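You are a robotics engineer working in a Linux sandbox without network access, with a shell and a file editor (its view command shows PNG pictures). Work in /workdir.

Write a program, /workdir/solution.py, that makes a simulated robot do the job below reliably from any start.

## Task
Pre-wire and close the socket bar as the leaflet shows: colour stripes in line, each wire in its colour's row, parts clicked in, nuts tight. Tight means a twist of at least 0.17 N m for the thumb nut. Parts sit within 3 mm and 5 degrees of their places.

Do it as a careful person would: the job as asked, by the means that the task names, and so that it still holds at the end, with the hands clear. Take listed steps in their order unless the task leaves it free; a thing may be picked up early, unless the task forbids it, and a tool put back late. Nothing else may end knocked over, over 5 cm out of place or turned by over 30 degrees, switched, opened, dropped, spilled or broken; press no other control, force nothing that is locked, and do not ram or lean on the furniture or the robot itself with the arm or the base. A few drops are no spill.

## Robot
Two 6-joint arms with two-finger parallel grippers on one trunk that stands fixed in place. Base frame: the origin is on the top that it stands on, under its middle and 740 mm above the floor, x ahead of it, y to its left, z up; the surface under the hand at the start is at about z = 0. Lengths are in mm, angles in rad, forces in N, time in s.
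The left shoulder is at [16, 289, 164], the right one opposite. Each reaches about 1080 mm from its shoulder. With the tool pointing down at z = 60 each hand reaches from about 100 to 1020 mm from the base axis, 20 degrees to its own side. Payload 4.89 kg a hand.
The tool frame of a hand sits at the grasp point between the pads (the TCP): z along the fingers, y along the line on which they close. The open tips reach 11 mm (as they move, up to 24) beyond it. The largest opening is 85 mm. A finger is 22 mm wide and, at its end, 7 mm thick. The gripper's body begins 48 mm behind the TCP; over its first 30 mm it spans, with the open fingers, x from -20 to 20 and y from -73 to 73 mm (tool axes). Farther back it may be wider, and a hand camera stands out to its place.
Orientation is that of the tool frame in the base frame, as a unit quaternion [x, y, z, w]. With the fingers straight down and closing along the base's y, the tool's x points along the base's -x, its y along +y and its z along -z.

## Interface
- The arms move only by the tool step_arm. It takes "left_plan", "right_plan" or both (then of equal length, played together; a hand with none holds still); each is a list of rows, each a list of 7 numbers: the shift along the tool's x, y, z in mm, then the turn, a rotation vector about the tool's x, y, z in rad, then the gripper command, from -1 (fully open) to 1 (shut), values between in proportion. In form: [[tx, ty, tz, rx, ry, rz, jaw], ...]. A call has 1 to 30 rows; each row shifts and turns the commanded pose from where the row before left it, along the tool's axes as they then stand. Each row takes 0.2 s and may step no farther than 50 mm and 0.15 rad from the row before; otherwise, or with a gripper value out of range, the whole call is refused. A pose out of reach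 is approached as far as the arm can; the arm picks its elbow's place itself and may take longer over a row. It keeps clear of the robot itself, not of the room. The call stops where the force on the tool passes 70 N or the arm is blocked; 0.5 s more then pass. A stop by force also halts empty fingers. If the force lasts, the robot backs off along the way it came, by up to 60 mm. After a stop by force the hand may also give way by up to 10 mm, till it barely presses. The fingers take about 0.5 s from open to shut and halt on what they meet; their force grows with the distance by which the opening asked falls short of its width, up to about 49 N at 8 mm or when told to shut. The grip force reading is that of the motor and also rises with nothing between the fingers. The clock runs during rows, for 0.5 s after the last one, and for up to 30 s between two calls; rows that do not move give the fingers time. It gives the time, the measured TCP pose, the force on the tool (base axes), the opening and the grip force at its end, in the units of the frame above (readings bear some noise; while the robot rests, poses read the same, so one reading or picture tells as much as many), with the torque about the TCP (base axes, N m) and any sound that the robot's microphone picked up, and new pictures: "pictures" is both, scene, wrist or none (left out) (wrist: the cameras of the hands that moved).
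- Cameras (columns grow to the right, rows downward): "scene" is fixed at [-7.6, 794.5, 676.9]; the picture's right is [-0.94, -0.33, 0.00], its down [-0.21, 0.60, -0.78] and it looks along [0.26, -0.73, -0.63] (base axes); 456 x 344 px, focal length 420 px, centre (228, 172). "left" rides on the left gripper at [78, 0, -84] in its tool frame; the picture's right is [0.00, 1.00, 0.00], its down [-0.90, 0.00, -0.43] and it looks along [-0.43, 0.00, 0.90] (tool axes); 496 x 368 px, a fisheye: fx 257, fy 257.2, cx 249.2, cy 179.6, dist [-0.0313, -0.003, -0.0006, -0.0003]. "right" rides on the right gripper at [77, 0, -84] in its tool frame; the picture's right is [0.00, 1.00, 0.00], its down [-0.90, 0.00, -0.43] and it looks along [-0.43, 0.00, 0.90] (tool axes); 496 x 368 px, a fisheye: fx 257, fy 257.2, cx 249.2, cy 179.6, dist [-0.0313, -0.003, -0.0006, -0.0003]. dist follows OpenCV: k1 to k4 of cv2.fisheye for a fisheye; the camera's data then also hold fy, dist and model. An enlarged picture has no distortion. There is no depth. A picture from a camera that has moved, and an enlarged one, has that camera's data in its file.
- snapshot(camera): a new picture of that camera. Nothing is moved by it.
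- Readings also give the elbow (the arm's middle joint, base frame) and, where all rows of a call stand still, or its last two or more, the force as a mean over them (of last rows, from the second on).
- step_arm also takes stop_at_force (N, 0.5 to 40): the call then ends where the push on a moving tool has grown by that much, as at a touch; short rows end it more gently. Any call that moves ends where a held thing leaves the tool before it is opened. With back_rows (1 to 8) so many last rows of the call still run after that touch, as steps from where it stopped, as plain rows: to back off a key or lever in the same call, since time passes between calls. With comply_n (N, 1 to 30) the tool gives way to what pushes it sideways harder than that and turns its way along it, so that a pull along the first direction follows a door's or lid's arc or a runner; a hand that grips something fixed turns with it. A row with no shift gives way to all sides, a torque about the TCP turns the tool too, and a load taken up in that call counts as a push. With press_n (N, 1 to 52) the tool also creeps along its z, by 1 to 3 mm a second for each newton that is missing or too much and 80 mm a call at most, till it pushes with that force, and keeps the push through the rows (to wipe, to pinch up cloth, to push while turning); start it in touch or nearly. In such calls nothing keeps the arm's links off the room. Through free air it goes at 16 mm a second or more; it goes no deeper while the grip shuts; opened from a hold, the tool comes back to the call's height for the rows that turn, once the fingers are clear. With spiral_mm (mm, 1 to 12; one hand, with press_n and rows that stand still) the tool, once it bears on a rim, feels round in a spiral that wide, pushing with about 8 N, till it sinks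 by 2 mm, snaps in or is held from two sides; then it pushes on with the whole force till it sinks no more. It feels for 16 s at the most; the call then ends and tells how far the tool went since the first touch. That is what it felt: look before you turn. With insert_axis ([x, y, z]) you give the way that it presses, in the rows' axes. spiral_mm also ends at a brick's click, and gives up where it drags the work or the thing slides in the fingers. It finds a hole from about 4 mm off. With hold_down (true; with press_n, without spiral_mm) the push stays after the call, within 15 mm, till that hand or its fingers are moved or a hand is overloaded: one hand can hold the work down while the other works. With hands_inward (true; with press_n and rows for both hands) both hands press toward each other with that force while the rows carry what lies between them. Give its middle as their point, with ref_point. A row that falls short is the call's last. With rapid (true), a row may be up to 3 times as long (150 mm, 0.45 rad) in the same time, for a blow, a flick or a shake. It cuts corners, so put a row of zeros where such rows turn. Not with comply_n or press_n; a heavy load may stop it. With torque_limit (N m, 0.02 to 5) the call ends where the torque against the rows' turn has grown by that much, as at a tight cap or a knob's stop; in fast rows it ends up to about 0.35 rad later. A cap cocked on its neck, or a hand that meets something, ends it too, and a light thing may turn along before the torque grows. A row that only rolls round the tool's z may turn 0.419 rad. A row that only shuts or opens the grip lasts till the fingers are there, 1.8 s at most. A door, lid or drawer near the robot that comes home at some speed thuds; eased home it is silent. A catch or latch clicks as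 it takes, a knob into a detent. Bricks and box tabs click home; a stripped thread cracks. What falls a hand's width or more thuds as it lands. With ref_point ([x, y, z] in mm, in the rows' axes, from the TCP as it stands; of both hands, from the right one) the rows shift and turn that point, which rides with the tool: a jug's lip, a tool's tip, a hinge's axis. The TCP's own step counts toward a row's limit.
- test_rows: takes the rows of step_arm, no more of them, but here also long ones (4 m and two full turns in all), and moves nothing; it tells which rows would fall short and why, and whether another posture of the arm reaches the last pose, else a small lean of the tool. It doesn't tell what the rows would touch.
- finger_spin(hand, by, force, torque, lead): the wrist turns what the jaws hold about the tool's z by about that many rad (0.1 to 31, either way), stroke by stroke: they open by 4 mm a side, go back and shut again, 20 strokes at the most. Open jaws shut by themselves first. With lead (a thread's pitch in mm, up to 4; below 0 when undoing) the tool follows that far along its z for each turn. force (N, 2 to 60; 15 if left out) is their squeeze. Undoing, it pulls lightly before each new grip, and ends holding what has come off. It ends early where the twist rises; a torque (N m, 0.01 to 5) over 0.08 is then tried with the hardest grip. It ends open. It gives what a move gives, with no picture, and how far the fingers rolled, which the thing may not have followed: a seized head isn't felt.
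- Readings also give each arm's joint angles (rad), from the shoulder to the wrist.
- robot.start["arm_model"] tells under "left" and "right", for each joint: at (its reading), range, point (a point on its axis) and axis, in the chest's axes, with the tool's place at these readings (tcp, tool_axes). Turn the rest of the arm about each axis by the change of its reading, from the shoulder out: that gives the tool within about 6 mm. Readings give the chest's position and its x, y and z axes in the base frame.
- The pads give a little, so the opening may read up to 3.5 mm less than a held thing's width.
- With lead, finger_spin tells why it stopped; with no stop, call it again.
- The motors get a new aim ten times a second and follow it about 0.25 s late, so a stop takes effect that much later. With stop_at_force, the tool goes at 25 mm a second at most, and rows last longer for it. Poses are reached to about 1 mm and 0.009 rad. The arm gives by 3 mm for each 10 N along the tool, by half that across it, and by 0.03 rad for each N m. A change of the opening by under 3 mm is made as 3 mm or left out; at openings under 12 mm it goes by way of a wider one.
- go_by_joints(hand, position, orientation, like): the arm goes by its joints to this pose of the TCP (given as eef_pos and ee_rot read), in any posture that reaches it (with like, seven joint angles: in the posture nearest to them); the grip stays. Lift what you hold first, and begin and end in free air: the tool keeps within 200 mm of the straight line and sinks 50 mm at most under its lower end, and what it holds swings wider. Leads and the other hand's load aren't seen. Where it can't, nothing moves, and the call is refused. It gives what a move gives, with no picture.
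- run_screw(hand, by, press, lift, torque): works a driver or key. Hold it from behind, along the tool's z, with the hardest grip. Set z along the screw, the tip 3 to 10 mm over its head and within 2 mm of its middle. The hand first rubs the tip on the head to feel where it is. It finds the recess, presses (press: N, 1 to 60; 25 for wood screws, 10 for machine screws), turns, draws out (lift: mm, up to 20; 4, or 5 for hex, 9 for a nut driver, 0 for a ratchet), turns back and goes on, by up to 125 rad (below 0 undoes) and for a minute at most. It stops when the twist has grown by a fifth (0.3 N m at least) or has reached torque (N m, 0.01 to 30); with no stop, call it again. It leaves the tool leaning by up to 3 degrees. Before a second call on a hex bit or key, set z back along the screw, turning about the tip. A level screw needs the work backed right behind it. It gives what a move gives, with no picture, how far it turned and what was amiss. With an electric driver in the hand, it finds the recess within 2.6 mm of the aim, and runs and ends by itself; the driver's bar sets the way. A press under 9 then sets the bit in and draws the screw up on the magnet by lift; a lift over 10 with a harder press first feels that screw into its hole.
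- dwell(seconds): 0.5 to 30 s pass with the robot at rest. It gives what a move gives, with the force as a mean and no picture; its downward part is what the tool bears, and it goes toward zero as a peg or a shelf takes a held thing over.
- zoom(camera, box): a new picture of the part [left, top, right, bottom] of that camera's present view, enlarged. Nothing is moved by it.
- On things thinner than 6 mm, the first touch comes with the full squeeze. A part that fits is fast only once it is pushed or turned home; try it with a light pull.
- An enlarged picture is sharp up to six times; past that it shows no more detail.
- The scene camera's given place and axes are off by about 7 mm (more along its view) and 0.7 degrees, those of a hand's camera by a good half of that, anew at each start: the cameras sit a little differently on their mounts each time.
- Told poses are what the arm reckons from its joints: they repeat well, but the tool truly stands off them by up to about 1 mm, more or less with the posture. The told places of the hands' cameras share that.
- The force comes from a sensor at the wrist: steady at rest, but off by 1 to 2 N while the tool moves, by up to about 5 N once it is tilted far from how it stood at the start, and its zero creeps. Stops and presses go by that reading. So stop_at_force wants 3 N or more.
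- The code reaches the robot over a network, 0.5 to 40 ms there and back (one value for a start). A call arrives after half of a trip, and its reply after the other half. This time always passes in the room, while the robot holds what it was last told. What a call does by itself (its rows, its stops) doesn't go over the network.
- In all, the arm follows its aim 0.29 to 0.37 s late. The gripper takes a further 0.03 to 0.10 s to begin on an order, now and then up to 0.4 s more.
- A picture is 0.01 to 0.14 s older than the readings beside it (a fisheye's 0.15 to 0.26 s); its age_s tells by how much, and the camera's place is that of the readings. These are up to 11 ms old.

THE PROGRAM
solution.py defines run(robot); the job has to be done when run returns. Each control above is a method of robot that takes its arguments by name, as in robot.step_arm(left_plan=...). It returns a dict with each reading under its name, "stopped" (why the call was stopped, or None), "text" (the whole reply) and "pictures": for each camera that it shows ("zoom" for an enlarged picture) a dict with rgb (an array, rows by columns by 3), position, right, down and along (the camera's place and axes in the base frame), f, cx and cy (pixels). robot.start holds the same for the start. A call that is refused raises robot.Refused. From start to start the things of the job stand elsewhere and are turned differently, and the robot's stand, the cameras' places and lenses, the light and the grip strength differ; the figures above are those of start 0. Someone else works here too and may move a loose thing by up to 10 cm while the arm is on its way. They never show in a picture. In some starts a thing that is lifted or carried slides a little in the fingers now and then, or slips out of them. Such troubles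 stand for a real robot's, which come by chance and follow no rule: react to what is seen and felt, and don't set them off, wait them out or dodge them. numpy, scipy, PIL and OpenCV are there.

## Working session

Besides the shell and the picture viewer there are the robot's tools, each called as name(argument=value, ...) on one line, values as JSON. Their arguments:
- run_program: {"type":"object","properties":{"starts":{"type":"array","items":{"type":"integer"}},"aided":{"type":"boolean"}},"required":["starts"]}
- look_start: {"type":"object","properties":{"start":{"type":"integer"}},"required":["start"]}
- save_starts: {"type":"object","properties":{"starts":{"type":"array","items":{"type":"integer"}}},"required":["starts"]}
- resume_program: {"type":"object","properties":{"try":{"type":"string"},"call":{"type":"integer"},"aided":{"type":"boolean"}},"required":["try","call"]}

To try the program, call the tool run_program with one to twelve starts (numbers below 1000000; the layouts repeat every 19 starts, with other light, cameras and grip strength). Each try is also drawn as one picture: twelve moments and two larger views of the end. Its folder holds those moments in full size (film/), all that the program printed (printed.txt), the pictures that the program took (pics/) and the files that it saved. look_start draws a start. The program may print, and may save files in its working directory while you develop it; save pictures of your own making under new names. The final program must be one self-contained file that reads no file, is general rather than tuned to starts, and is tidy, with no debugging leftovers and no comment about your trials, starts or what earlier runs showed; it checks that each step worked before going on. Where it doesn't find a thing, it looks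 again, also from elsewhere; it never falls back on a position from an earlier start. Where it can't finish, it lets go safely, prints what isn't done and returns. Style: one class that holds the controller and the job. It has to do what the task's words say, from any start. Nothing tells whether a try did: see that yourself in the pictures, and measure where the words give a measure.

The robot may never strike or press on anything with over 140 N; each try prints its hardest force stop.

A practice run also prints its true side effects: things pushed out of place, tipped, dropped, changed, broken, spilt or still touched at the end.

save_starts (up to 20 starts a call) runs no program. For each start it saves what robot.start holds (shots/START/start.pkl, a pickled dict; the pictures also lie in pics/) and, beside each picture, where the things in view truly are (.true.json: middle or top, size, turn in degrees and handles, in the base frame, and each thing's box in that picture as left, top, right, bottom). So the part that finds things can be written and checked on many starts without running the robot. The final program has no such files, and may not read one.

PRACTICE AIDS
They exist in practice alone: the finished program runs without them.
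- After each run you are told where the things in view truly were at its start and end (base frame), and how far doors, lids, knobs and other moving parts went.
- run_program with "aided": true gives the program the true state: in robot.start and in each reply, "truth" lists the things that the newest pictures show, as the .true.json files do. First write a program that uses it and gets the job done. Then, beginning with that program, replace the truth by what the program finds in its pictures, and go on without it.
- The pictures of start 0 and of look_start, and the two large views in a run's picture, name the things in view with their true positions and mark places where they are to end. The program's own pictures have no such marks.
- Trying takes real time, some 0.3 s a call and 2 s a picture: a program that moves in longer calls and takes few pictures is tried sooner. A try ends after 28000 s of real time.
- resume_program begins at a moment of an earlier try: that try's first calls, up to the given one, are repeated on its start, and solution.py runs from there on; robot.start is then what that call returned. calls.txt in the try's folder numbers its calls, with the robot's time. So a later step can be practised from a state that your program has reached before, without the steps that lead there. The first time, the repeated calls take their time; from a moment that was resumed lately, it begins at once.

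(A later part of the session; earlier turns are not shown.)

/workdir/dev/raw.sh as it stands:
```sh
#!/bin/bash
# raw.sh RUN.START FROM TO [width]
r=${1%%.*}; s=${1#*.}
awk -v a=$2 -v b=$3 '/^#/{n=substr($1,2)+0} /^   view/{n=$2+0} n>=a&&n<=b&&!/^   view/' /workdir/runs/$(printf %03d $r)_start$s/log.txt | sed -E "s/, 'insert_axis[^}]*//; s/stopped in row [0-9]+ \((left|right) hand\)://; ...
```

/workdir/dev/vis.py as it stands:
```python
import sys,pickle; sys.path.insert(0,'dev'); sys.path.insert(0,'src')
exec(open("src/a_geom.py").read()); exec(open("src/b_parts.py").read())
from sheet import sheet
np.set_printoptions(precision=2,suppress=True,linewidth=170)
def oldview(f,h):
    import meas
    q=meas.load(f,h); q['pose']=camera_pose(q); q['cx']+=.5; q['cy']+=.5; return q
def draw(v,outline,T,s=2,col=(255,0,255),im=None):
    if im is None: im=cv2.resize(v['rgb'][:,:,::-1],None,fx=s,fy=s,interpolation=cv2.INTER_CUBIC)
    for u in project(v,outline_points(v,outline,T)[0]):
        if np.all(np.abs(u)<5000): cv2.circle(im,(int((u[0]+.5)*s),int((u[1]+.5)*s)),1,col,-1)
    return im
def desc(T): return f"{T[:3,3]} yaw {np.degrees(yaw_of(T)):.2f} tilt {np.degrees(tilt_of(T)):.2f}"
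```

run_program(starts=[240,241,242,243,244,245,246,247,248,249,256,257])

```text
start 240: the program ran to its end; ended at 1202 s after 566 calls; force stops 0; side effects: none; picture: runs/057_start240/film.png
truly, at the start (base frame, mm): back cover middle [440.0, 40.0, 28.0], turned -89.0 degrees; switch module middle [233.0, 371.0, 21.0], turned -2.0 degrees; socket module middle [224.0, 215.0, 21.0], turned -35.0 degrees; socket module middle [298.0, 453.0, 13.0], turned 121.0 degrees; socket module middle [325.0, 303.0, 21.0], turned -37.0 degrees; green link wire middle [280.0, -182.0, 24.0], turned -90.0 degrees; green link wire middle [280.0, -236.0, 24.0], turned -90.0 degrees; green link wire middle [280.0, -290.0, 24.0], turned -90.0 degrees; blue link wire middle [325.0, -182.0, 24.0], turned -90.0 degrees; blue link wire middle [325.0, -236.0, 24.0], turned -90.0 degrees; blue link wire middle [325.0, -290.0, 24.0], turned -90.0 degrees; red link wire middle [235.0, -182.0, 24.0], turned -90.0 degrees; red link wire middle [235.0, -236.0, 24.0], turned -90.0 degrees; red link wire middle [235.0, -290.0, 24.0], turned -90.0 degrees; blue tail wire middle [323.0, -330.0, 45.0], turned -90.0 degrees; cable bush middle [440.0, 235.0, 15.0], turned -90.0 degrees
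truly, at the end (base frame, mm): back cover middle [301.0, 19.0, 41.0], turned -90.0 degrees; switch module middle [300.0, 91.0, 22.0], turned -90.0 degrees; socket module middle [301.0, -53.0, 22.0], turned -90.0 degrees; socket module middle [300.0, 43.0, 22.0], turned -90.0 degrees; socket module middle [300.0, -5.0, 22.0], turned -89.0 degrees; green link wire middle [301.0, -29.0, 41.0], turned -89.0 degrees; green link wire middle [300.0, 19.0, 41.0], turned -90.0 degrees; green link wire middle [300.0, 67.0, 41.0], turned -90.0 degrees; blue link wire middle [315.0, 19.0, 41.0], turned -90.0 degrees; blue link wire middle [315.0, 67.0, 41.0], turned -89.0 degrees; blue link wire middle [316.0, -29.0, 41.0], turned -90.0 degrees; red link wire middle [286.0, -29.0, 41.0], turned -89.0 degrees; red link wire middle [285.0, 67.0, 41.0], turned -89.0 degrees; red link wire middle [285.0, 19.0, 41.0], turned -90.0 degrees; green tail wire middle [300.0, 103.0, 63.0], turned -90.0 degrees; blue tail wire middle [315.0, 103.0, 63.0], turned -45.0 degrees
The socket bar is assembled.

start 241: the program ran to its end; ended at 1283 s after 582 calls; force stops 0; side effects: none; picture: runs/057_start241/film.png
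truly, at the start (base frame, mm): back cover middle [413.0, 89.0, 28.0], turned 76.0 degrees; switch module middle [250.0, 440.0, 21.0], turned -88.0 degrees; socket module middle [210.0, 240.0, 21.0], turned 49.0 degrees; socket module middle [259.0, 512.0, 19.0], turned 52.0 degrees; socket module middle [352.0, 555.0, 13.0], turned 106.0 degrees; green link wire middle [280.0, -82.0, 24.0], turned -90.0 degrees; green link wire middle [280.0, -136.0, 24.0], turned -90.0 degrees; green link wire middle [280.0, -190.0, 24.0], turned -90.0 degrees; blue link wire middle [325.0, -82.0, 24.0], turned -90.0 degrees; blue link wire middle [325.0, -136.0, 24.0], turned -90.0 degrees; blue link wire middle [325.0, -190.0, 24.0], turned -90.0 degrees; red link wire middle [235.0, -82.0, 24.0], turned -90.0 degrees; red link wire middle [235.0, -136.0, 24.0], turned -90.0 degrees; red link wire middle [235.0, -190.0, 24.0], turned -90.0 degrees; red tail wire middle [233.0, -230.0, 45.0], turned -90.0 degrees; green tail wire middle [278.0, -230.0, 45.0], turned -90.0 degrees
truly, at the end (base frame, mm): back cover middle [301.0, 118.0, 41.0], turned -90.0 degrees; switch module middle [300.0, 191.0, 22.0], turned -90.0 degrees; socket module middle [300.0, 47.0, 22.0], turned -90.0 degrees; socket module middle [300.0, 95.0, 22.0], turned -90.0 degrees; socket module middle [300.0, 143.0, 22.0], turned -90.0 degrees; green link wire middle [300.0, 71.0, 41.0], turned -90.0 degrees; green link wire middle [300.0, 119.0, 41.0], turned -90.0 degrees; green link wire middle [300.0, 167.0, 41.0], turned -90.0 degrees; blue link wire middle [315.0, 119.0, 41.0], turned -91.0 degrees; blue link wire middle [315.0, 167.0, 41.0], turned -90.0 degrees; blue link wire middle [315.0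, 71.0, 41.0], turned -90.0 degrees; red link wire middle [285.0, 71.0, 41.0], turned -90.0 degrees; red link wire middle [285.0, 167.0, 41.0], turned -90.0 degrees; red link wire middle [285.0, 119.0, 41.0], turned -91.0 degrees; red tail wire middle [286.0, 203.0, 63.0], turned -89.0 degrees; green tail wire middle [301.0, 203.0, 63.0], turned -45.0 degrees
The socket bar is assembled.

start 242: the program ran to its end; ended at 1252 s after 569 calls; force stops 0; side effects: none; picture: runs/057_start242/film.png
truly, at the start (base frame, mm): back cover middle [440.0, 90.0, 28.0], turned -89.0 degrees; switch module middle [284.0, 378.0, 21.0], turned 23.0 degrees; socket module middle [211.0, 395.0, 21.0], turned 16.0 degrees; socket module middle [357.0, 409.0, 21.0], turned -13.0 degrees; socket module middle [330.0, 265.0, 21.0], turned -111.0 degrees; green link wire middle [280.0, -132.0, 24.0], turned -90.0 degrees; green link wire middle [280.0, -186.0, 24.0], turned -90.0 degrees; green link wire middle [280.0, -240.0, 24.0], turned -90.0 degrees; blue link wire middle [325.0, -132.0, 24.0], turned -90.0 degrees; blue link wire middle [325.0, -186.0, 24.0], turned -90.0 degrees; blue link wire middle [325.0, -240.0, 24.0], turned -90.0 degrees; red link wire middle [235.0, -132.0, 24.0], turned -90.0 degrees; red link wire middle [235.0, -186.0, 24.0], turned -90.0 degrees; red link wire middle [235.0, -240.0, 24.0], turned -90.0 degrees; green tail wire middle [278.0, -280.0, 45.0], turned -90.0 degrees; blue tail wire middle [323.0, -280.0, 45.0], turned -90.0 degrees
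truly, at the end (base frame, mm): back cover middle [300.0, 71.0, 41.0], turned -90.0 degrees; switch module middle [299.0, 143.0, 22.0], turned -89.0 degrees; socket module middle [300.0, 47.0, 22.0], turned -90.0 degrees; socket module middle [299.0, 95.0, 22.0], turned -89.0 degrees; socket module middle [300.0, -1.0, 22.0], turned -90.0 degrees; green link wire middle [300.0, 23.0, 41.0], turned -90.0 degrees; green link wire middle [299.0, 71.0, 41.0], turned -90.0 degrees; green link wire middle [299.0, 119.0, 41.0], turned -90.0 degrees; blue link wire middle [314.0, 71.0, 41.0], turned -90.0 degrees; blue link wire middle [314.0, 119.0, 41.0], turned -90.0 degrees; blue link wire middle [315.0, 23.0, 41.0], turned -90.0 degrees; red link wire middle [285.0, 23.0, 41.0], turned -90.0 degrees; red link wire middle [284.0, 119.0, 41.0], turned -90.0 degrees; red link wire middle [284.0, 71.0, 41.0], turned -90.0 degrees; blue tail wire middle [314.0, 155.0, 63.0], turned -45.0 degrees; cable bush middle [300.0, 155.0, 65.0], turned 90.0 degrees
The socket bar is assembled.

start 243: the program ran to its end; ended at 1275 s after 653 calls; force stops 0; side effects: none; picture: runs/057_start243/film.png
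truly, at the start (base frame, mm): back cover middle [440.0, -10.0, 28.0], turned -89.0 degrees; switch module middle [301.0, 209.0, 21.0], turned 165.0 degrees; socket module middle [234.0, 154.0, 21.0], turned 78.0 degrees; socket module middle [221.0, 364.0, 19.0], turned 137.0 degrees; socket module middle [322.0, 400.0, 13.0], turned 131.0 degrees; green link wire middle [280.0, -232.0, 24.0], turned -90.0 degrees; green link wire middle [280.0, -286.0, 24.0], turned -90.0 degrees; green link wire middle [280.0, -340.0, 24.0], turned -90.0 degrees; blue link wire middle [325.0, -232.0, 24.0], turned -90.0 degrees; blue link wire middle [325.0, -286.0, 24.0], turned -90.0 degrees; blue link wire middle [325.0, -340.0, 24.0], turned -90.0 degrees; red link wire middle [235.0, -232.0, 24.0], turned -90.0 degrees; red link wire middle [235.0, -286.0, 24.0], turned -90.0 degrees; red link wire middle [235.0, -340.0, 24.0], turned -90.0 degrees; red tail wire middle [233.0, -380.0, 45.0], turned -90.0 degrees; green tail wire middle [278.0, -380.0, 45.0], turned -90.0 degrees
truly, at the end (base frame, mm): back cover middle [440.0, -10.0, 28.0], turned -89.0 degrees; switch module middle [300.0, 41.0, 22.0], turned -90.0 degrees; socket module middle [301.0, -103.0, 22.0], turned -90.0 degrees; socket module middle [301.0, -55.0, 22.0], turned -90.0 degrees; socket module middle [301.0, -7.0, 22.0], turned -90.0 degrees; green link wire middle [301.0, -79.0, 41.0], turned -90.0 degrees; green link wire middle [301.0, -31.0, 41.0], turned -90.0 degrees; green link wire middle [300.0, 17.0, 41.0], turned -89.0 degrees; blue link wire middle [324.0, -232.0, 24.0], turned -90.0 degrees; blue link wire middle [324.0, -286.0, 24.0], turned -90.0 degrees; blue link wire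 middle [316.0, -79.0, 41.0], turned -90.0 degrees; red link wire middle [283.0, -153.0, 23.0], turned -94.0 degrees; red link wire middle [285.0, 17.0, 41.0], turned -90.0 degrees; red link wire middle [286.0, -31.0, 41.0], turned -90.0 degrees; red tail wire middle [233.0, -380.0, 45.0], turned -90.0 degrees; green tail wire middle [278.0, -380.0, 45.0], turned -90.0 degrees
Stopped: the red link could not be fitted. Not fitted: red link, blue link, blue link, green tail, red tail, blue tail, back cover, cable bush, thumb nut, thumb nut

start 244: the program ran to its end; ended at 1259 s after 587 calls; force stops 0; side effects: none; picture: runs/057_start244/film.png
truly, at the start (base frame, mm): back cover middle [440.0, -10.0, 28.0], turned -89.0 degrees; switch module middle [216.0, 267.0, 21.0], turned -24.0 degrees; socket module middle [202.0, 133.0, 21.0], turned -83.0 degrees; socket module middle [343.0, 203.0, 21.0], turned -34.0 degrees; socket module middle [276.0, 378.0, 16.0], turned 22.0 degrees; green link wire middle [280.0, -232.0, 24.0], turned -90.0 degrees; green link wire middle [280.0, -286.0, 24.0], turned -90.0 degrees; green link wire middle [280.0, -340.0, 24.0], turned -90.0 degrees; blue link wire middle [325.0, -232.0, 24.0], turned -90.0 degrees; blue link wire middle [325.0, -286.0, 24.0], turned -90.0 degrees; blue link wire middle [325.0, -340.0, 24.0], turned -90.0 degrees; red link wire middle [235.0, -232.0, 24.0], turned -90.0 degrees; red link wire middle [235.0, -286.0, 24.0], turned -90.0 degrees; red link wire middle [235.0, -340.0, 24.0], turned -90.0 degrees; red tail wire middle [233.0, -380.0, 45.0], turned -90.0 degrees; green tail wire middle [278.0, -380.0, 45.0], turned -90.0 degrees
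truly, at the end (base frame, mm): back cover middle [301.0, -29.0, 41.0], turned -90.0 degrees; switch module middle [300.0, 43.0, 22.0], turned -90.0 degrees; socket module middle [300.0, -101.0, 22.0], turned -90.0 degrees; socket module middle [300.0, -53.0, 22.0], turned -90.0 degrees; socket module middle [300.0, -5.0, 22.0], turned -90.0 degrees; green link wire middle [300.0, -77.0, 41.0], turned -90.0 degrees; green link wire middle [300.0, -29.0, 41.0], turned -91.0 degrees; green link wire middle [300.0, 19.0, 41.0], turned -90.0 degrees; blue link wire middle [315.0, -29.0, 41.0], turned -91.0 degrees; blue link wire middle [315.0, 19.0, 41.0], turned -91.0 degrees; blue link wire middle [315.0, -77.0, 41.0], turned -90.0 degrees; red link wire middle [285.0, -77.0, 41.0], turned -91.0 degrees; red link wire middle [285.0, 19.0, 41.0], turned -90.0 degrees; red link wire middle [285.0, -29.0, 41.0], turned -90.0 degrees; red tail wire middle [285.0, 55.0, 63.0], turned 46.0 degrees; green tail wire middle [300.0, 55.0, 63.0], turned -90.0 degrees
The socket bar is assembled.

start 245: the program ran to its end; ended at 1300 s after 666 calls; force stops 0; side effects: none; picture: runs/057_start245/film.png
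truly, at the start (base frame, mm): back cover middle [440.0, 90.0, 28.0], turned -89.0 degrees; switch module middle [208.0, 401.0, 21.0], turned -127.0 degrees; socket module middle [251.0, 325.0, 21.0], turned 19.0 degrees; socket module middle [321.0, 402.0, 21.0], turned 78.0 degrees; socket module middle [340.0, 319.0, 21.0], turned -113.0 degrees; green link wire middle [280.0, -132.0, 24.0], turned -90.0 degrees; green link wire middle [280.0, -186.0, 24.0], turned -90.0 degrees; green link wire middle [280.0, -240.0, 24.0], turned -90.0 degrees; blue link wire middle [325.0, -132.0, 24.0], turned -90.0 degrees; blue link wire middle [325.0, -186.0, 24.0], turned -90.0 degrees; blue link wire middle [325.0, -240.0, 24.0], turned -90.0 degrees; red link wire middle [235.0, -132.0, 24.0], turned -90.0 degrees; red link wire middle [235.0, -186.0, 24.0], turned -90.0 degrees; red link wire middle [235.0, -240.0, 24.0], turned -90.0 degrees; red tail wire middle [233.0, -280.0, 45.0], turned -90.0 degrees; green tail wire middle [278.0, -280.0, 45.0], turned -90.0 degrees
truly, at the end (base frame, mm): back cover middle [440.0, 90.0, 28.0], turned -89.0 degrees; switch module middle [299.0, 142.0, 22.0], turned -90.0 degrees; socket module middle [299.0, 46.0, 22.0], turned -90.0 degrees; socket module middle [299.0, 94.0, 22.0], turned -90.0 degrees; socket module middle [299.0, -2.0, 22.0], turned -90.0 degrees; green link wire middle [299.0, 22.0, 41.0], turned -90.0 degrees; green link wire middle [299.0, 70.0, 41.0], turned -90.0 degrees; green link wire middle [299.0, 118.0, 41.0], turned -90.0 degrees; blue link wire middle [326.0, -132.0, 24.0], turned -90.0 degrees; blue link wire middle [324.0, -186.0, 24.0], turned -90.0 degrees; blue link wire middle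 [314.0, 22.0, 41.0], turned -90.0 degrees; red link wire middle [284.0, 118.0, 41.0], turned -90.0 degrees; red link wire middle [407.0, -89.0, 10.0], turned -16.0 degrees; red link wire middle [284.0, 70.0, 41.0], turned -89.0 degrees; red tail wire middle [232.0, -280.0, 45.0], turned -90.0 degrees; green tail wire middle [277.0, -280.0, 45.0], turned -90.0 degrees
Stopped: the red link could not be fitted. Not fitted: red link, blue link, blue link, green tail, red tail, blue tail, back cover, cable bush, thumb nut, thumb nut

start 246: the program ran to its end; ended at 1285 s after 602 calls; force stops 0; side effects: none; picture: runs/057_start246/film.png
truly, at the start (base frame, mm): back cover middle [376.0, -19.0, 28.0], turned -90.0 degrees; switch module middle [205.0, 284.0, 21.0], turned -60.0 degrees; socket module middle [218.0, 139.0, 21.0], turned 177.0 degrees; socket module middle [335.0, 290.0, 21.0], turned -89.0 degrees; socket module middle [252.0, 394.0, 13.0], turned -85.0 degrees; green link wire middle [280.0, -232.0, 24.0], turned -90.0 degrees; green link wire middle [280.0, -286.0, 24.0], turned -90.0 degrees; green link wire middle [280.0, -340.0, 24.0], turned -90.0 degrees; blue link wire middle [325.0, -232.0, 24.0], turned -90.0 degrees; blue link wire middle [325.0, -286.0, 24.0], turned -90.0 degrees; blue link wire middle [325.0, -340.0, 24.0], turned -90.0 degrees; red link wire middle [235.0, -232.0, 24.0], turned -90.0 degrees; red link wire middle [235.0, -286.0, 24.0], turned -90.0 degrees; red link wire middle [235.0, -340.0, 24.0], turned -90.0 degrees; red tail wire middle [233.0, -380.0, 45.0], turned -90.0 degrees; green tail wire middle [278.0, -380.0, 45.0], turned -90.0 degrees
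truly, at the end (base frame, mm): back cover middle [301.0, -30.0, 41.0], turned -90.0 degrees; switch module middle [300.0, 43.0, 22.0], turned -89.0 degrees; socket module middle [301.0, -101.0, 22.0], turned -90.0 degrees; socket module middle [301.0, -53.0, 22.0], turned -90.0 degrees; socket module middle [301.0, -5.0, 22.0], turned -90.0 degrees; green link wire middle [301.0, -77.0, 41.0], turned -90.0 degrees; green link wire middle [301.0, -29.0, 41.0], turned -90.0 degrees; green link wire middle [300.0, 19.0, 41.0], turned -89.0 degrees; blue link wire middle [316.0, -29.0, 41.0], turned -90.0 degrees; blue link wire middle [315.0, 19.0, 41.0], turned -90.0 degrees; blue link wire middle [316.0, -77.0, 41.0], turned -90.0 degrees; red link wire middle [286.0, -77.0, 41.0], turned -89.0 degrees; red link wire middle [285.0, 19.0, 41.0], turned -90.0 degrees; red link wire middle [286.0, -29.0, 41.0], turned -90.0 degrees; red tail wire middle [285.0, 55.0, 63.0], turned 45.0 degrees; green tail wire middle [300.0, 55.0, 63.0], turned -31.0 degrees
The socket bar is assembled.

start 247: the program ran to its end; ended at 1281 s after 601 calls; force stops 0; side effects: none; picture: runs/057_start247/film.png
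truly, at the start (base frame, mm): back cover middle [469.0, 19.0, 28.0], turned -87.0 degrees; switch module middle [216.0, 264.0, 21.0], turned 23.0 degrees; socket module middle [199.0, 77.0, 21.0], turned 88.0 degrees; socket module middle [324.0, 246.0, 21.0], turned -41.0 degrees; socket module middle [206.0, 388.0, 13.0], turned -147.0 degrees; green link wire middle [280.0, -232.0, 24.0], turned -90.0 degrees; green link wire middle [280.0, -286.0, 24.0], turned -90.0 degrees; green link wire middle [280.0, -340.0, 24.0], turned -90.0 degrees; blue link wire middle [325.0, -232.0, 24.0], turned -90.0 degrees; blue link wire middle [325.0, -286.0, 24.0], turned -90.0 degrees; blue link wire middle [325.0, -340.0, 24.0], turned -90.0 degrees; red link wire middle [235.0, -232.0, 24.0], turned -90.0 degrees; red link wire middle [235.0, -286.0, 24.0], turned -90.0 degrees; red link wire middle [235.0, -340.0, 24.0], turned -90.0 degrees; red tail wire middle [233.0, -380.0, 45.0], turned -90.0 degrees; green tail wire middle [278.0, -380.0, 45.0], turned -90.0 degrees
truly, at the end (base frame, mm): back cover middle [300.0, -29.0, 41.0], turned -90.0 degrees; socket module middle [300.0, -53.0, 22.0], turned -90.0 degrees; blue link wire middle [315.0, -29.0, 41.0], turned -90.0 degrees; blue link wire middle [314.0, 19.0, 41.0], turned -90.0 degrees; blue link wire middle [315.0, -77.0, 41.0], turned -90.0 degrees; green tail wire middle [299.0, 55.0, 63.0], turned -57.0 degrees; cable bush middle [300.0, 55.0, 65.0], turned 90.0 degrees; thumb nut middle [299.0, 93.0, 69.0], turned -121.0 degrees; thumb nut middle [300.0, -151.0, 69.0], turned 99.0 degrees
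The socket bar is assembled.

start 248: the program ran to its end; ended at 1465 s after 687 calls; force stops 0; side effects: none; picture: runs/057_start248/film.png
truly, at the start (base frame, mm): back cover middle [440.0, -110.0, 28.0], turned -89.0 degrees; switch module middle [230.0, 13.0, 21.0], turned -180.0 degrees; socket module middle [248.0, 172.0, 21.0], turned -72.0 degrees; socket module middle [141.0, 270.0, 13.0], turned -42.0 degrees; socket module middle [346.0, 49.0, 21.0], turned -171.0 degrees; green link wire middle [280.0, -332.0, 24.0], turned -90.0 degrees; green link wire middle [280.0, -386.0, 24.0], turned -90.0 degrees; green link wire middle [280.0, -440.0, 24.0], turned -90.0 degrees; blue link wire middle [325.0, -332.0, 24.0], turned -90.0 degrees; blue link wire middle [325.0, -386.0, 24.0], turned -90.0 degrees; blue link wire middle [325.0, -440.0, 24.0], turned -90.0 degrees; red link wire middle [235.0, -332.0, 24.0], turned -90.0 degrees; red link wire middle [235.0, -386.0, 24.0], turned -90.0 degrees; red link wire middle [235.0, -440.0, 24.0], turned -90.0 degrees; red tail wire middle [233.0, -480.0, 45.0], turned -90.0 degrees; green tail wire middle [278.0, -480.0, 45.0], turned -90.0 degrees
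truly, at the end (base frame, mm): back cover middle [300.0, -130.0, 41.0], turned -90.0 degrees; switch module middle [299.0, -58.0, 22.0], turned -90.0 degrees; socket module middle [300.0, -154.0, 22.0], turned -90.0 degrees; socket module middle [299.0, -106.0, 22.0], turned -90.0 degrees; socket module middle [300.0, -202.0, 22.0], turned -90.0 degrees; green link wire middle [300.0, -178.0, 41.0], turned -90.0 degrees; green link wire middle [299.0, -130.0, 41.0], turned -90.0 degrees; green link wire middle [299.0, -82.0, 41.0], turned -90.0 degrees; blue link wire middle [314.0, -130.0, 41.0], turned -90.0 degrees; blue link wire middle [314.0, -82.0, 41.0], turned -90.0 degrees; blue link wire middle [315.0, -178.0, 41.0], turned -90.0 degrees; red link wire middle [285.0, -178.0, 41.0], turned 90.0 degrees; red link wire middle [284.0, -82.0, 41.0], turned 90.0 degrees; red link wire middle [284.0, -130.0, 41.0], turned -90.0 degrees; red tail wire middle [284.0, -46.0, 63.0], turned -41.0 degrees; green tail wire middle [299.0, -46.0, 63.0], turned -45.0 degrees
The socket bar is assembled.

start 249: the program ran to its end; ended at 1323 s after 794 calls; force stops 0; side effects: none; picture: runs/057_start249/film.png
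truly, at the start (base frame, mm): back cover middle [390.0, 40.0, 28.0], turned -89.0 degrees; switch module middle [257.0, 221.0, 21.0], turned 0.0 degrees; socket module middle [179.0, 34.0, 21.0], turned -161.0 degrees; socket module middle [184.0, 409.0, 19.0], turned 13.0 degrees; socket module middle [270.0, 342.0, 21.0], turned 55.0 degrees; green link wire middle [231.0, -182.0, 24.0], turned -90.0 degrees; green link wire middle [231.0, -236.0, 24.0], turned -90.0 degrees; green link wire middle [231.0, -290.0, 24.0], turned -90.0 degrees; blue link wire middle [276.0, -182.0, 24.0], turned -90.0 degrees; blue link wire middle [276.0, -236.0, 24.0], turned -90.0 degrees; blue link wire middle [276.0, -290.0, 24.0], turned -90.0 degrees; red link wire middle [186.0, -182.0, 24.0], turned -90.0 degrees; red link wire middle [186.0, -236.0, 24.0], turned -90.0 degrees; red link wire middle [186.0, -290.0, 24.0], turned -90.0 degrees; red tail wire middle [183.0, -330.0, 45.0], turned -90.0 degrees; green tail wire middle [228.0, -331.0, 45.0], turned -90.0 degrees
truly, at the end (base frame, mm): back cover middle [389.0, 32.0, 28.0], turned -89.0 degrees; switch module middle [248.0, 83.0, 22.0], turned -90.0 degrees; socket module middle [249.0, -61.0, 22.0], turned -90.0 degrees; socket module middle [248.0, 35.0, 22.0], turned -90.0 degrees; socket module middle [249.0, -13.0, 22.0], turned -89.0 degrees; green link wire middle [249.0, -37.0, 41.0], turned -90.0 degrees; green link wire middle [249.0, 11.0, 41.0], turned -90.0 degrees; green link wire middle [248.0, 59.0, 41.0], turned -89.0 degrees; blue link wire middle [276.0, -190.0, 24.0], turned -90.0 degrees; blue link wire middle [276.0, -244.0, 24.0], turned -90.0 degrees; blue link wire middle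 [264.0, -37.0, 41.0], turned -89.0 degrees; red link wire middle [223.0, -237.0, 19.0], turned -85.0 degrees; red link wire middle [233.0, 59.0, 41.0], turned -90.0 degrees; red link wire middle [234.0, 11.0, 41.0], turned -90.0 degrees; red tail wire middle [182.0, -341.0, 45.0], turned -90.0 degrees; green tail wire middle [227.0, -337.0, 45.0], turned -90.0 degrees
Stopped: the red link could not be fitted. Not fitted: red link, blue link, blue link, green tail, red tail, blue tail, back cover, cable bush, thumb nut, thumb nut

start 256: the program ran to its end; ended at 1662 s after 783 calls; force stops 0; side effects: none; picture: runs/057_start256/film.png
truly, at the start (base frame, mm): back cover middle [425.0, 113.0, 28.0], turned 86.0 degrees; switch module middle [309.0, 372.0, 21.0], turned 124.0 degrees; socket module middle [217.0, 262.0, 21.0], turned 48.0 degrees; socket module middle [343.0, 461.0, 19.0], turned -99.0 degrees; socket module middle [217.0, 434.0, 21.0], turned 98.0 degrees; green link wire middle [280.0, -132.0, 24.0], turned -90.0 degrees; green link wire middle [280.0, -186.0, 24.0], turned -90.0 degrees; green link wire middle [280.0, -240.0, 24.0], turned -90.0 degrees; blue link wire middle [325.0, -132.0, 24.0], turned -90.0 degrees; blue link wire middle [325.0, -186.0, 24.0], turned -90.0 degrees; blue link wire middle [325.0, -240.0, 24.0], turned -90.0 degrees; red link wire middle [235.0, -132.0, 24.0], turned -90.0 degrees; red link wire middle [235.0, -186.0, 24.0], turned -90.0 degrees; red link wire middle [235.0, -240.0, 24.0], turned -90.0 degrees; red tail wire middle [233.0, -280.0, 45.0], turned -90.0 degrees; green tail wire middle [278.0, -280.0, 45.0], turned -90.0 degrees
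truly, at the end (base frame, mm): back cover middle [301.0, 69.0, 41.0], turned -90.0 degrees; switch module middle [300.0, 141.0, 22.0], turned -90.0 degrees; socket module middle [301.0, -3.0, 22.0], turned -90.0 degrees; socket module middle [300.0, 93.0, 22.0], turned -90.0 degrees; socket module middle [300.0, 45.0, 22.0], turned -90.0 degrees; green link wire middle [301.0, 21.0, 41.0], turned -90.0 degrees; green link wire middle [300.0, 69.0, 41.0], turned -90.0 degrees; green link wire middle [300.0, 117.0, 41.0], turned -90.0 degrees; blue link wire middle [315.0, 69.0, 41.0], turned -90.0 degrees; blue link wire middle [315.0, 117.0, 41.0], turned -90.0 degrees; blue link wire middle [316.0, 21.0, 41.0], turned -91.0 degrees; red link wire middle [286.0, 21.0, 41.0], turned -90.0 degrees; red link wire middle [285.0, 117.0, 41.0], turned -90.0 degrees; red link wire middle [285.0, 69.0, 41.0], turned -90.0 degrees; red tail wire middle [285.0, 153.0, 63.0], turned -47.0 degrees; green tail wire middle [300.0, 153.0, 63.0], turned -46.0 degrees
The socket bar is assembled.

start 257: the program ran to its end; ended at 1335 s after 819 calls; force stops 0; side effects: none; picture: runs/057_start257/film.png
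truly, at the start (base frame, mm): back cover middle [425.0, 206.0, 28.0], turned -91.0 degrees; switch module middle [207.0, 235.0, 21.0], turned -13.0 degrees; socket module middle [210.0, 34.0, 21.0], turned 128.0 degrees; socket module middle [289.0, 460.0, 19.0], turned 88.0 degrees; socket module middle [327.0, 298.0, 21.0], turned -162.0 degrees; green link wire middle [280.0, -132.0, 24.0], turned -90.0 degrees; green link wire middle [280.0, -186.0, 24.0], turned -90.0 degrees; green link wire middle [280.0, -240.0, 24.0], turned -90.0 degrees; blue link wire middle [325.0, -132.0, 24.0], turned -90.0 degrees; blue link wire middle [325.0, -186.0, 24.0], turned -90.0 degrees; blue link wire middle [325.0, -240.0, 24.0], turned -90.0 degrees; red link wire middle [235.0, -132.0, 24.0], turned -90.0 degrees; red link wire middle [235.0, -186.0, 24.0], turned -90.0 degrees; blue tail wire middle [323.0, -280.0, 45.0], turned -90.0 degrees; cable bush middle [362.0, 104.0, 15.0], turned 172.0 degrees; thumb nut middle [376.0, -93.0, 16.0], turned -45.0 degrees
truly, at the end (base frame, mm): back cover middle [300.0, 70.0, 41.0], turned -90.0 degrees; switch module middle [300.0, 143.0, 22.0], turned -90.0 degrees; socket module middle [300.0, -1.0, 22.0], turned -90.0 degrees; socket module middle [300.0, 95.0, 22.0], turned -90.0 degrees; socket module middle [300.0, 47.0, 22.0], turned -90.0 degrees; green link wire middle [300.0, 23.0, 41.0], turned -91.0 degrees; green link wire middle [300.0, 71.0, 41.0], turned -90.0 degrees; green link wire middle [300.0, 119.0, 41.0], turned -91.0 degrees; blue link wire middle [315.0, 70.0, 41.0], turned -90.0 degrees; blue link wire middle [315.0, 118.0, 41.0], turned -90.0 degrees; blue link wire middle [315.0, 22.0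, 41.0], turned -90.0 degrees; red link wire middle [285.0, 23.0, 41.0], turned -90.0 degrees; red link wire middle [285.0, 119.0, 41.0], turned -91.0 degrees; blue tail wire middle [316.0, 154.0, 63.0], turned -47.0 degrees; cable bush middle [299.0, 154.0, 68.0], turned -93.0 degrees; thumb nut middle [376.0, -92.0, 16.0], turned -45.0 degrees
Stopped: no cable bush is in sight. Not fitted: cable bush, thumb nut, thumb nut
```

```bash
cd /workdir; for s in 243 245 249; do python3 dev/an.py 57.$s 170 34; done
```

```text
## 243 layout 15
  spirals 1
  0/82 locate switch module [301.79 208.6 34.52] r[0. 0.] yaw -14.65 0.03 d 0.02 misfit 2.78
  0/82 RETRY the switch module is not where it was
  0/87 strays [228.95 258.11 19.47] [435.82 123.93 21.47]
  0/96 examine switch module [229.37 257.69 34.4 ] r[0. 0.] yaw -14.53 misfit -1 share 0.97 from [228.95 258.11 19.47]
  2/150 inspect socket module [225.14 370.41 17.29] r[0. 0.] yaw -39.97 0.75 d 8.38
  2/159 examine socket module [221.74 366.89 31.71] r[-8.62 -7.93] yaw -42.56 misfit -1 share 1.0 from [220.92 369.54 11.47]
  10/354 RETRY the red link has turned in the fingers
  10/363 strays [353.8 226. 9.62] [423.06 207.72 9.62]
  10/372 examine red link [334.68 221.92 55.9 ] r[-75.53 10.65] yaw -84.09 misfit 1.89 share 0.14 from [353.8 226. 9.62]
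  10/382 examine red link [428.96 227.65 56.36] r[-78.21 8.18] yaw 156.90 misfit 1.91 share 0.17 from [423.06 207.72 9.62]
  10/385 strays [249.37 300.35 9.62] [240.59 354.69 9.62]
  10/395 examine red link [274.19 301.33 45.03] r[-22.5 -23.69] yaw 47.77 misfit 2.08 share 0.22 from [249.37 300.35 9.62]
  10/407 examine red link [250.3 372.9 53.5] r[82.94 -2.97] yaw -36.00 misfit 1.53 share 0.31 from [240.59 354.69 9.62]
  10/411 strays [222.55 133.51 9.62]
  10/420 examine red link [204.19 139.04 57.5 ] r[76.79 -9.06] yaw 68.90 misfit 1.98 share 0.18 from [222.55 133.51 9.62]
  10/448 strays
  10/474 strays [ 332.99 -153.52 9.62] [ 354.15 -209.57 9.62]
  10/483 examine red link [ 316.89 -114.85 32.02] r[109.59 35.51] yaw -59.59 misfit 2.74 share 0.29 from [ 332.99 -153.52 9.62]
  10/493 examine red link [ 344.08 -192.69 -11.75] r[ 59.99 -14. ] yaw 53.05 misfit 4.61 share 0.05 from [ 354.15 -209.57 9.62]
  10/496 strays [ 294.34 -150.65 9.62]
  10/505 examine red link [ 267.43 -153.33 23.9 ] r[-90.35 -0.02] yaw -93.82 misfit 0.12 share 0.78 from [ 294.34 -150.65 9.62]
  10/505 RETRY the red link can't be gripped where it lies
  10/517 examine red link [ 267.64 -153.25 23.52] r[-90.31 -0.15] yaw -94.11 misfit 0.04 share 0.88 from [ 282.57 -154.34 23.81]
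  10/517 RETRY the red link can't be gripped where it lies
  10/529 examine red link [ 267.63 -153.18 23.49] r[-90.33 -0.4 ] yaw -93.89 misfit 0.05 share 0.92 from [ 282.77 -154.33 23.43]
  10/529 RETRY the red link can't be gripped where it lies
  10/541 examine red link [ 267.62 -153.09 23.76] r[-90.48 -0.14] yaw -94.12 misfit 0.05 share 0.9 from [ 282.77 -154.21 23.4 ]
  10/541 RETRY the red link can't be gripped where it lies
  10/553 examine red link [ 267.6 -153.35 23.56] r[-90.25 -0.09] yaw -94.11 misfit 0.05 share 0.77 from [ 282.76 -154.18 23.64]
  10/553 RETRY the red link can't be gripped where it lies
  10/565 examine red link [ 267.69 -152.91 23.24] r[-90.08 -0.21] yaw -94.21 misfit 0.05 share 0.91 from [ 282.73 -154.44 23.5 ]
  ... 47
  10/649 examine red link [ 267.58 -153.17 23.64] r[-89.84 -0.26] yaw -94.33 misfit 0.04 share 0.87 from [ 282.82 -154.07 23.45]
  10/649 RETRY the red link can't be gripped where it lies
  10/649 STOPPED the red link could not be fitted
## 245 layout 17
  0/82 plan switch module right last False cost 5.15 w 45 lean 0.0 0.0 roll 0 
  8/291 held [-0.02 -0.17 0.65] r[ 0.13 -0.22] yaw -12.60 0.95
  8/293 held [-0.07 0.12 0.59] r[0.02 0.06] yaw -2.15 1.0
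  9/334 RETRY the red link has turned in the fingers
  9/343 strays [277.69 303.52 9.95]
  9/352 examine red link [277.49 326.31 10.31] r[90.19 0.06] yaw -0.10 misfit 0.04 share 0.98 from [277.69 303.52 9.95]
  9/352 plan red link right last False cost 22.25 w 27.3 lean 0.67 0.91 roll 0 
  9/360 floor [ 0.47 -0.54 -2.38]
  9/365 held [-0.16 0.03 -0.26] r[-0.01 4.78] yaw -0.10 1.0
  9/368 RETRY the red link does not go into the rack
  9/370 #370 601s step r [267.8, 330.1, 132.3] y-0.9 t57.2 F[-3.0, -3.5, 2.1] o27.6 g45.5 right hand out of reach, approached as far as the arm can: row 27 (row 27: the arm would
  9/373 #373 609s step r [267.6, 330.3, 130.9] y-0.9 t57.2 F[-2.9, -4.0, 2.2] o35.2 g0.1 heard: thud
  9/377 strays [256.66 237.51 9.95]
  9/386 examine red link [243.77 256.73 9.99] r[-89.94 0.01] yaw -144.66 misfit 0.04 share 0.99 from [256.66 237.51 9.95]
  9/386 plan red link right last False cost 29.5 w 27.3 lean 0.0 0.0 roll 0 
  9/393 floor [ 0.29 0.09 -2.35]
  9/406 plan red link right last False cost 21.45 w 27.3 lean 0.67 0.91 roll 0 
  9/417 examine red link [293.91 330.9 10.45] r[-90.5 -0.01] yaw 89.67 misfit 0.05 share 0.99 from [278.73 330.61 10.28]
  9/421 plan red link right last False cost 21.44 w 27.3 lean 0.67 0.91 roll 0 
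  9/428 floor [-0.32 0.41 -2.35]
  9/431 #431 710s step r [273.9, 209.7, 128.1] y179.9 t14.9 F[-1.6, -0.4, 0.8] o0.0 g35.3 stopped in row 7 (right hand): the held thing left the tool; the commanded pose is now t
  9/431 RETRY the red link slipped out of the fingers
  9/436 strays [207.93 236.2 19.45]
  9/445 examine red link [200.56 215.41 9.7 ] r[-90.17 0.34] yaw -10.94 misfit 0.0 share 0.97 from [207.93 236.2 19.45]
  9/446 plan red link right last False cost 20.45 w 27.3 lean 0.79 0.79 roll 0 
  9/453 floor [-0.2 -0.1 -1.69]
  9/456 #456 760s step r [259.2, -132.1, 75.0] y-0.1 t45.1 F[-2.8, -2.9, 1.5] o0.0 g36.8 stopped in row 22 (right hand): the held thing left the tool; the commanded pose is now t
  9/456 RETRY the red link slipped out of the fingers
  9/461 strays
  9/464 strays [403.6 -98.92 19.95]
  9/474 examine red link [410.54 -74.39 9.78] r[88.96 0.17] yaw -15.44 misfit 0.06 share 0.92 from [403.6 -98.92 19.95]
  ... 61
  10/663 examine red link [410.6 -74.28 9.46] r[88.7 -0.24] yaw -15.27 misfit 0.12 share 0.88 from [406.74 -88.84 9.97]
  10/663 RETRY the red link can't be gripped where it lies
  10/663 STOPPED the red link could not be fitted
## 249 layout 2
  spirals 1
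  1/99 plan socket module right last False cost 8.69 w 45 lean 0.26 0.26 roll 0 
  1/104 inspect socket module [183.16 413.02 28.87] r[0. 0.] yaw -170.13 0.43 d 4.98
  1/113 examine socket module [184.21 412.83 32.21] r[15.26 -3.64] yaw -166.92 misfit -1 share 1.0 from [182.64 415.95 11.88]
  1/114 plan socket module right last False cost 9.57 w 45 lean 0.32 0.26 roll 0.24 
  1/124 held [-0.03 0.02 0.27] r[0.02 0.04] yaw -0.05 0.28
  1/134 inspect socket module [ 390.88 -241. 34.75] r[0. 0.] yaw 0.62 0.37 d 13.24
  1/143 examine socket module [ 367.2 -241.13 34.49] r[0. 0.] yaw 0.61 misfit -1 share 0.86 from [ 389.38 -240.7 34.9 ]
  1/157 held [ 0.12 -0.02 2.75] r[-0.01 0.05] yaw 0.10 0.98
  9/341 RETRY the red link has turned in the fingers
  9/350 strays [218.36 272.61 10.56]
  9/359 examine red link [195.87 274.81 9.88] r[90.01 0.01] yaw 85.74 misfit 0.03 share 0.97 from [218.36 272.61 10.56]
  9/359 plan red link left last False cost 20.44 w 27.3 lean 0.91 0.66 roll 0 
  9/366 floor [ 0.29 0.06 -1.8 ]
  9/370 held [-0.08 0.09 0.86] r[-0.02 -2.63] yaw -0.08 0.99
  10/416 RETRY the red link has turned in the fingers
  10/425 strays [250.75 271.4 10.54]
  10/434 examine red link [228.27 271.66 9.95] r[89.71 0.16] yaw 89.63 misfit 0.03 share 0.89 from [250.75 271.4 10.54]
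  10/436 plan red link left last False cost 20.49 w 27.3 lean 0.9 0.66 roll 0 
  10/442 floor [ 0.51 -0.2 -2.02]
  10/446 held [-0.1 -0.09 0.61] r[ 0.03 -3.17] yaw -0.04 0.96
  10/461 locate red link [ 233.71 -236.03 8.07] r[ 2.35 -0.02] yaw 91.38 0.21 d 0.57 misfit 1.24
  10/467 RETRY the red link is not where it was
  10/500 inspect red link [ 236.11 -235.55 8.96] r[-7. 0.11] yaw 91.02 0.47 d 4.79
  10/506 RETRY the red link is not where it was
  10/537 inspect red link [ 230.39 -238.29 8.85] r[ 8.14 -0.18] yaw 91.94 0.49 d 2.02
  10/543 RETRY the red link is not where it was
  10/551 inspect red link [ 233.73 -237.16 8.86] r[ 0.59 -0.04] yaw 91.19 0.54 d 4.81
  10/557 RETRY the red link is not where it was
  10/565 inspect red link [ 235.84 -235.06 8.68] r[-3.32 -0.02] yaw 93.12 0.57 d 7.2
  10/569 locate red link [ 236.02 -234.93 8.66] r[-3.87 0.04] yaw 93.96 0.13 d 0.22 misfit 1.35
  10/575 RETRY the red link is not where it was
  ... 47
  10/784 inspect red link [ 233.41 -232.99 8.9 ] r[0.88 0.01] yaw 90.26 0.36 d 4.08
  10/790 RETRY the red link is not where it was
  10/790 STOPPED the red link could not be fitted
```

```bash
cd /workdir && dev/raw.sh 57.243 347 360 200; echo; dev/raw.sh 57.245 329 334 200; echo; dev/raw.sh 57.249 336 341 200; echo;  dev/raw.sh 57.249 411 416 200; grep -c "has turned" runs/04[4-9]*/log.txt runs/05*/log.txt | grep -v ':0'
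```

```text
#348 l [233.6, -232.6, 99.9] y0.2 t3.9 F[0.2, 0.0, 0.3] o38.1 g0.0 
 locate red link [ 235.93 -233.14 9.34] r[-3.58 -0.01] yaw 90.32 0.95 d 0.84 misfit 0.0
#350 l [234.1, -232.9, 75.9] y0.3 t3.6 F[0.5, -0.1, 0.5] o38.1 g0.0 
#351 l [233.9, -233.1, 45.6] y0.3 t3.6 F[0.0, 0.1, 1.0] o38.1 g0.1 sf10 
#352 l [233.7, -233.1, 45.6] y0.3 t3.6 F[-0.1, 0.5, 1.0] o27.5 g37.1 
#353 l [232.5, -233.2, 100.1] y0.3 t3.6 F[0.1, -0.4, -0.4] o27.5 g37.2 
#354 l [287.1, -80.3, 96.7] y0.2 t0.1 F[0.1, -0.5, 0.6] o3.5 g33.1 
 RETRY the red link has turned in the fingers
#355 l [287.1, -80.2, 130.3] y0.2 t0.1 F[0.6, 0.5, 0.0] o3.5 g33.5 
#356 l [279.3, 228.1, 108.4] y0.2 t0.3 F[0.7, -0.8, 0.6] o3.5 g32.8 
#357 l [279.8, 228.0, 49.7] y0.2 t0.3 F[0.5, -0.4, 1.0] o3.5 g33.1 sf4 FSTOP
#358 l [279.7, 228.0, 49.7] y0.2 t0.3 F[0.5, -0.4, 0.9] o3.5 g33.9 
#359 l [279.7, 228.0, 49.8] y0.2 t0.3 F[0.0, -1.0, 1.1] o12.8 g0.0 
#360 l [279.2, 228.6, 105.2] y0.2 t0.3 F[0.7, -0.1, -0.5] o12.8 g0.0 

 locate red link [ 235.53 -186.04 8.17] r[-3.79 -0.01] yaw 89.80 0.95 d 0.82 misfit 0.0
#330 r [233.0, -185.7, 77.2] y-0.0 t3.6 F[-0.7, 0.5, 0.9] o38.0 g0.0 
#331 r [233.1, -185.4, 47.8] y-0.5 t3.9 F[-1.1, -0.3, 0.6] o38.0 g0.1 sf10 
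#332 r [233.1, -185.5, 47.9] y-0.5 t3.9 F[-0.9, -0.7, 0.8] o27.6 g45.8 
#333 r [232.0, -185.4, 103.0] y-0.5 t3.9 F[-0.9, 0.0, -0.1] o27.6 g45.7 
#334 r [283.7, 118.1, 101.0] y-0.1 t0.3 F[-0.5, -0.2, 0.4] o3.6 g41.5 
 RETRY the red link has turned in the fingers

 locate red link [ 185.14 -235.99 8.12] r[ 3.16 -0.03] yaw 90.14 0.97 d 0.32 misfit 0.0
#337 l [187.6, -236.2, 78.3] y0.1 t3.3 F[-0.1, -0.3, 0.5] o38.0 g0.1 
#338 l [187.8, -236.3, 47.9] y0.1 t3.3 F[0.1, -0.4, 0.3] o38.0 g0.0 sf10 
#339 l [187.7, -236.5, 48.1] y0.1 t2.9 F[0.0, -0.5, 1.0] o27.6 g40.3 
#340 l [187.6, -236.0, 102.7] y0.1 t2.9 F[0.2, -0.2, 0.1] o27.6 g40.1 
#341 l [234.9, 68.8, 100.6] y-0.0 t0.3 F[-0.1, -0.2, 0.2] o3.6 g36.5 
 RETRY the red link has turned in the fingers

#411 l [235.5, -27.7, 101.7] y0.2 t0.3 F[-0.4, -0.5, 0.0] o27.6 g40.6 
 bar [ 0.03 0.37 -0.01] r[0. 0.] yaw 0.05 1.0
 held [ 0.06 -0.24 0.64] r[0.03 0.12] yaw 0.16 0.99
#414 l [234.5, -28.2, 81.7] y0.2 t0.5 F[-0.1, -0.2, 0.2] o27.2 g40.5 
 entry [ 0.04 -0.54] [-0.11 -0.44 -0.06]
#415 l [235.1, -28.7, 75.5] y0.1 t0.3 F[-0.1, -0.1, 0.7] o27.2 g41.0 sf11 FSTOP
 lowered 8.03 off [ 0.47 -0.88]
#416 l [230.6, -26.9, 62.4] y-0.3 t2.4 F[-0.1, -0.6, 1.3] o3.6 g36.3 {'press_n': 20, 'spiral_mm': 3} SANK went [-4.5, 1.7, -13.1]
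 RETRY the red link has turned in the fingers
runs/044_start1/log.txt:1
runs/044_start10/log.txt:1
runs/046_start10/log.txt:1
runs/046_start16/log.txt:1
runs/049_start204/log.txt:1
runs/055_start221/log.txt:1
runs/055_start232/log.txt:1
runs/055_start233/log.txt:1
runs/057_start243/log.txt:1
runs/057_start245/log.txt:1
runs/057_start249/log.txt:2
```

```bash
cd /workdir && python3 dev/sv.py 57.243 4 0.6 363 366 385 411 474 496 502 505; dev/raw.sh 57.243 420 476 110 | grep -v "test\|wire\|noted" | head -30
```

```text
 examine red link [204.19 139.04 57.5 ] r[76.79 -9.06] yaw 68.90 misfit 1.98 share 0.18 from [222.55 133.51 9.
#421 l [-39.7, 183.5, 349.3] y-81.5 t0.2 F[-0.3, -0.5, 0.2] o84.8 g0.0 
#422 l [-57.8, 191.5, 349.4] y-85.9 t0.2 F[0.5, -0.4, 0.1] o84.8 g0.0 
#423 r [291.6, -310.1, 348.5] y-5.7 t0.3 F[-0.1, -0.3, 0.9] o84.8 g0.0 
#425 r [315.5, 319.1, 336.6] y60.7 t5.7 F[0.2, -0.4, 1.2] o84.8 g0.0 
#428 r [366.6, 252.1, 339.6] y54.8 t11.5 F[-0.1, -0.8, 1.1] o84.8 g0.0 
#431 r [372.7, 77.9, 338.5] y44.7 t11.4 F[0.0, -0.5, 1.2] o84.8 g0.1 
#434 r [380.7, -101.5, 339.4] y27.0 t11.4 F[0.8, -0.2, 0.8] o84.8 g0.1 
#437 r [387.5, -289.6, 339.2] y-0.9 t11.7 F[-0.3, 0.3, 1.4] o84.8 g0.0 
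#440 r [223.5, -233.6, 214.1] y-47.5 t20.3 F[-0.2, -0.7, 1.5] o84.8 g0.1 
#443 r [345.7, -237.4, 213.7] y-132.2 t20.2 F[-0.1, -0.1, 1.6] o84.8 g0.0 
#446 r [331.9, 330.5, 249.9] y54.5 t0.6 F[0.1, -0.7, 1.6] o84.8 g0.1 
#447 r [331.8, 351.0, 250.7] y60.7 t0.2 F[-0.5, -0.3, 1.3] o84.8 g0.0 
 strays
#450 r [372.8, 260.9, 247.3] y55.0 t17.3 F[0.2, -0.2, 1.7] o84.8 g0.1 
 strays
#453 r [381.7, 85.7, 247.5] y44.6 t17.1 F[0.3, 0.2, 1.3] o84.8 g0.0 
 strays
#456 r [390.5, -96.0, 247.6] y27.2 t17.4 F[-0.2, -0.6, 1.8] o84.8 g0.0 
 strays
#459 r [399.5, -289.7, 247.4] y-1.2 t17.0 F[0.4, -0.4, 1.0] o84.8 g0.3 
 strays
#462 r [230.6, 370.2, 247.8] y0.1 t17.2 F[0.5, -0.6, 1.2] o84.8 g0.1 
 strays
#465 r [208.9, 259.6, 247.6] y53.1 t17.1 F[0.3, -0.7, 1.6] o84.8 g0.0 
 strays
#468 r [204.7, 92.5, 247.6] y59.2 t17.5 F[0.0, -0.3, 1.3] o84.8 g0.0 
 strays
#470 r [-57.6, -191.0, 348.7] y85.7 t0.2 F[0.0, -0.2, 0.2] o84.8 g0.2 
#471 l [292.7, 307.9, 350.2] y5.5 t0.3 F[0.2, 0.1, -0.1] o84.8 g0.1 
```

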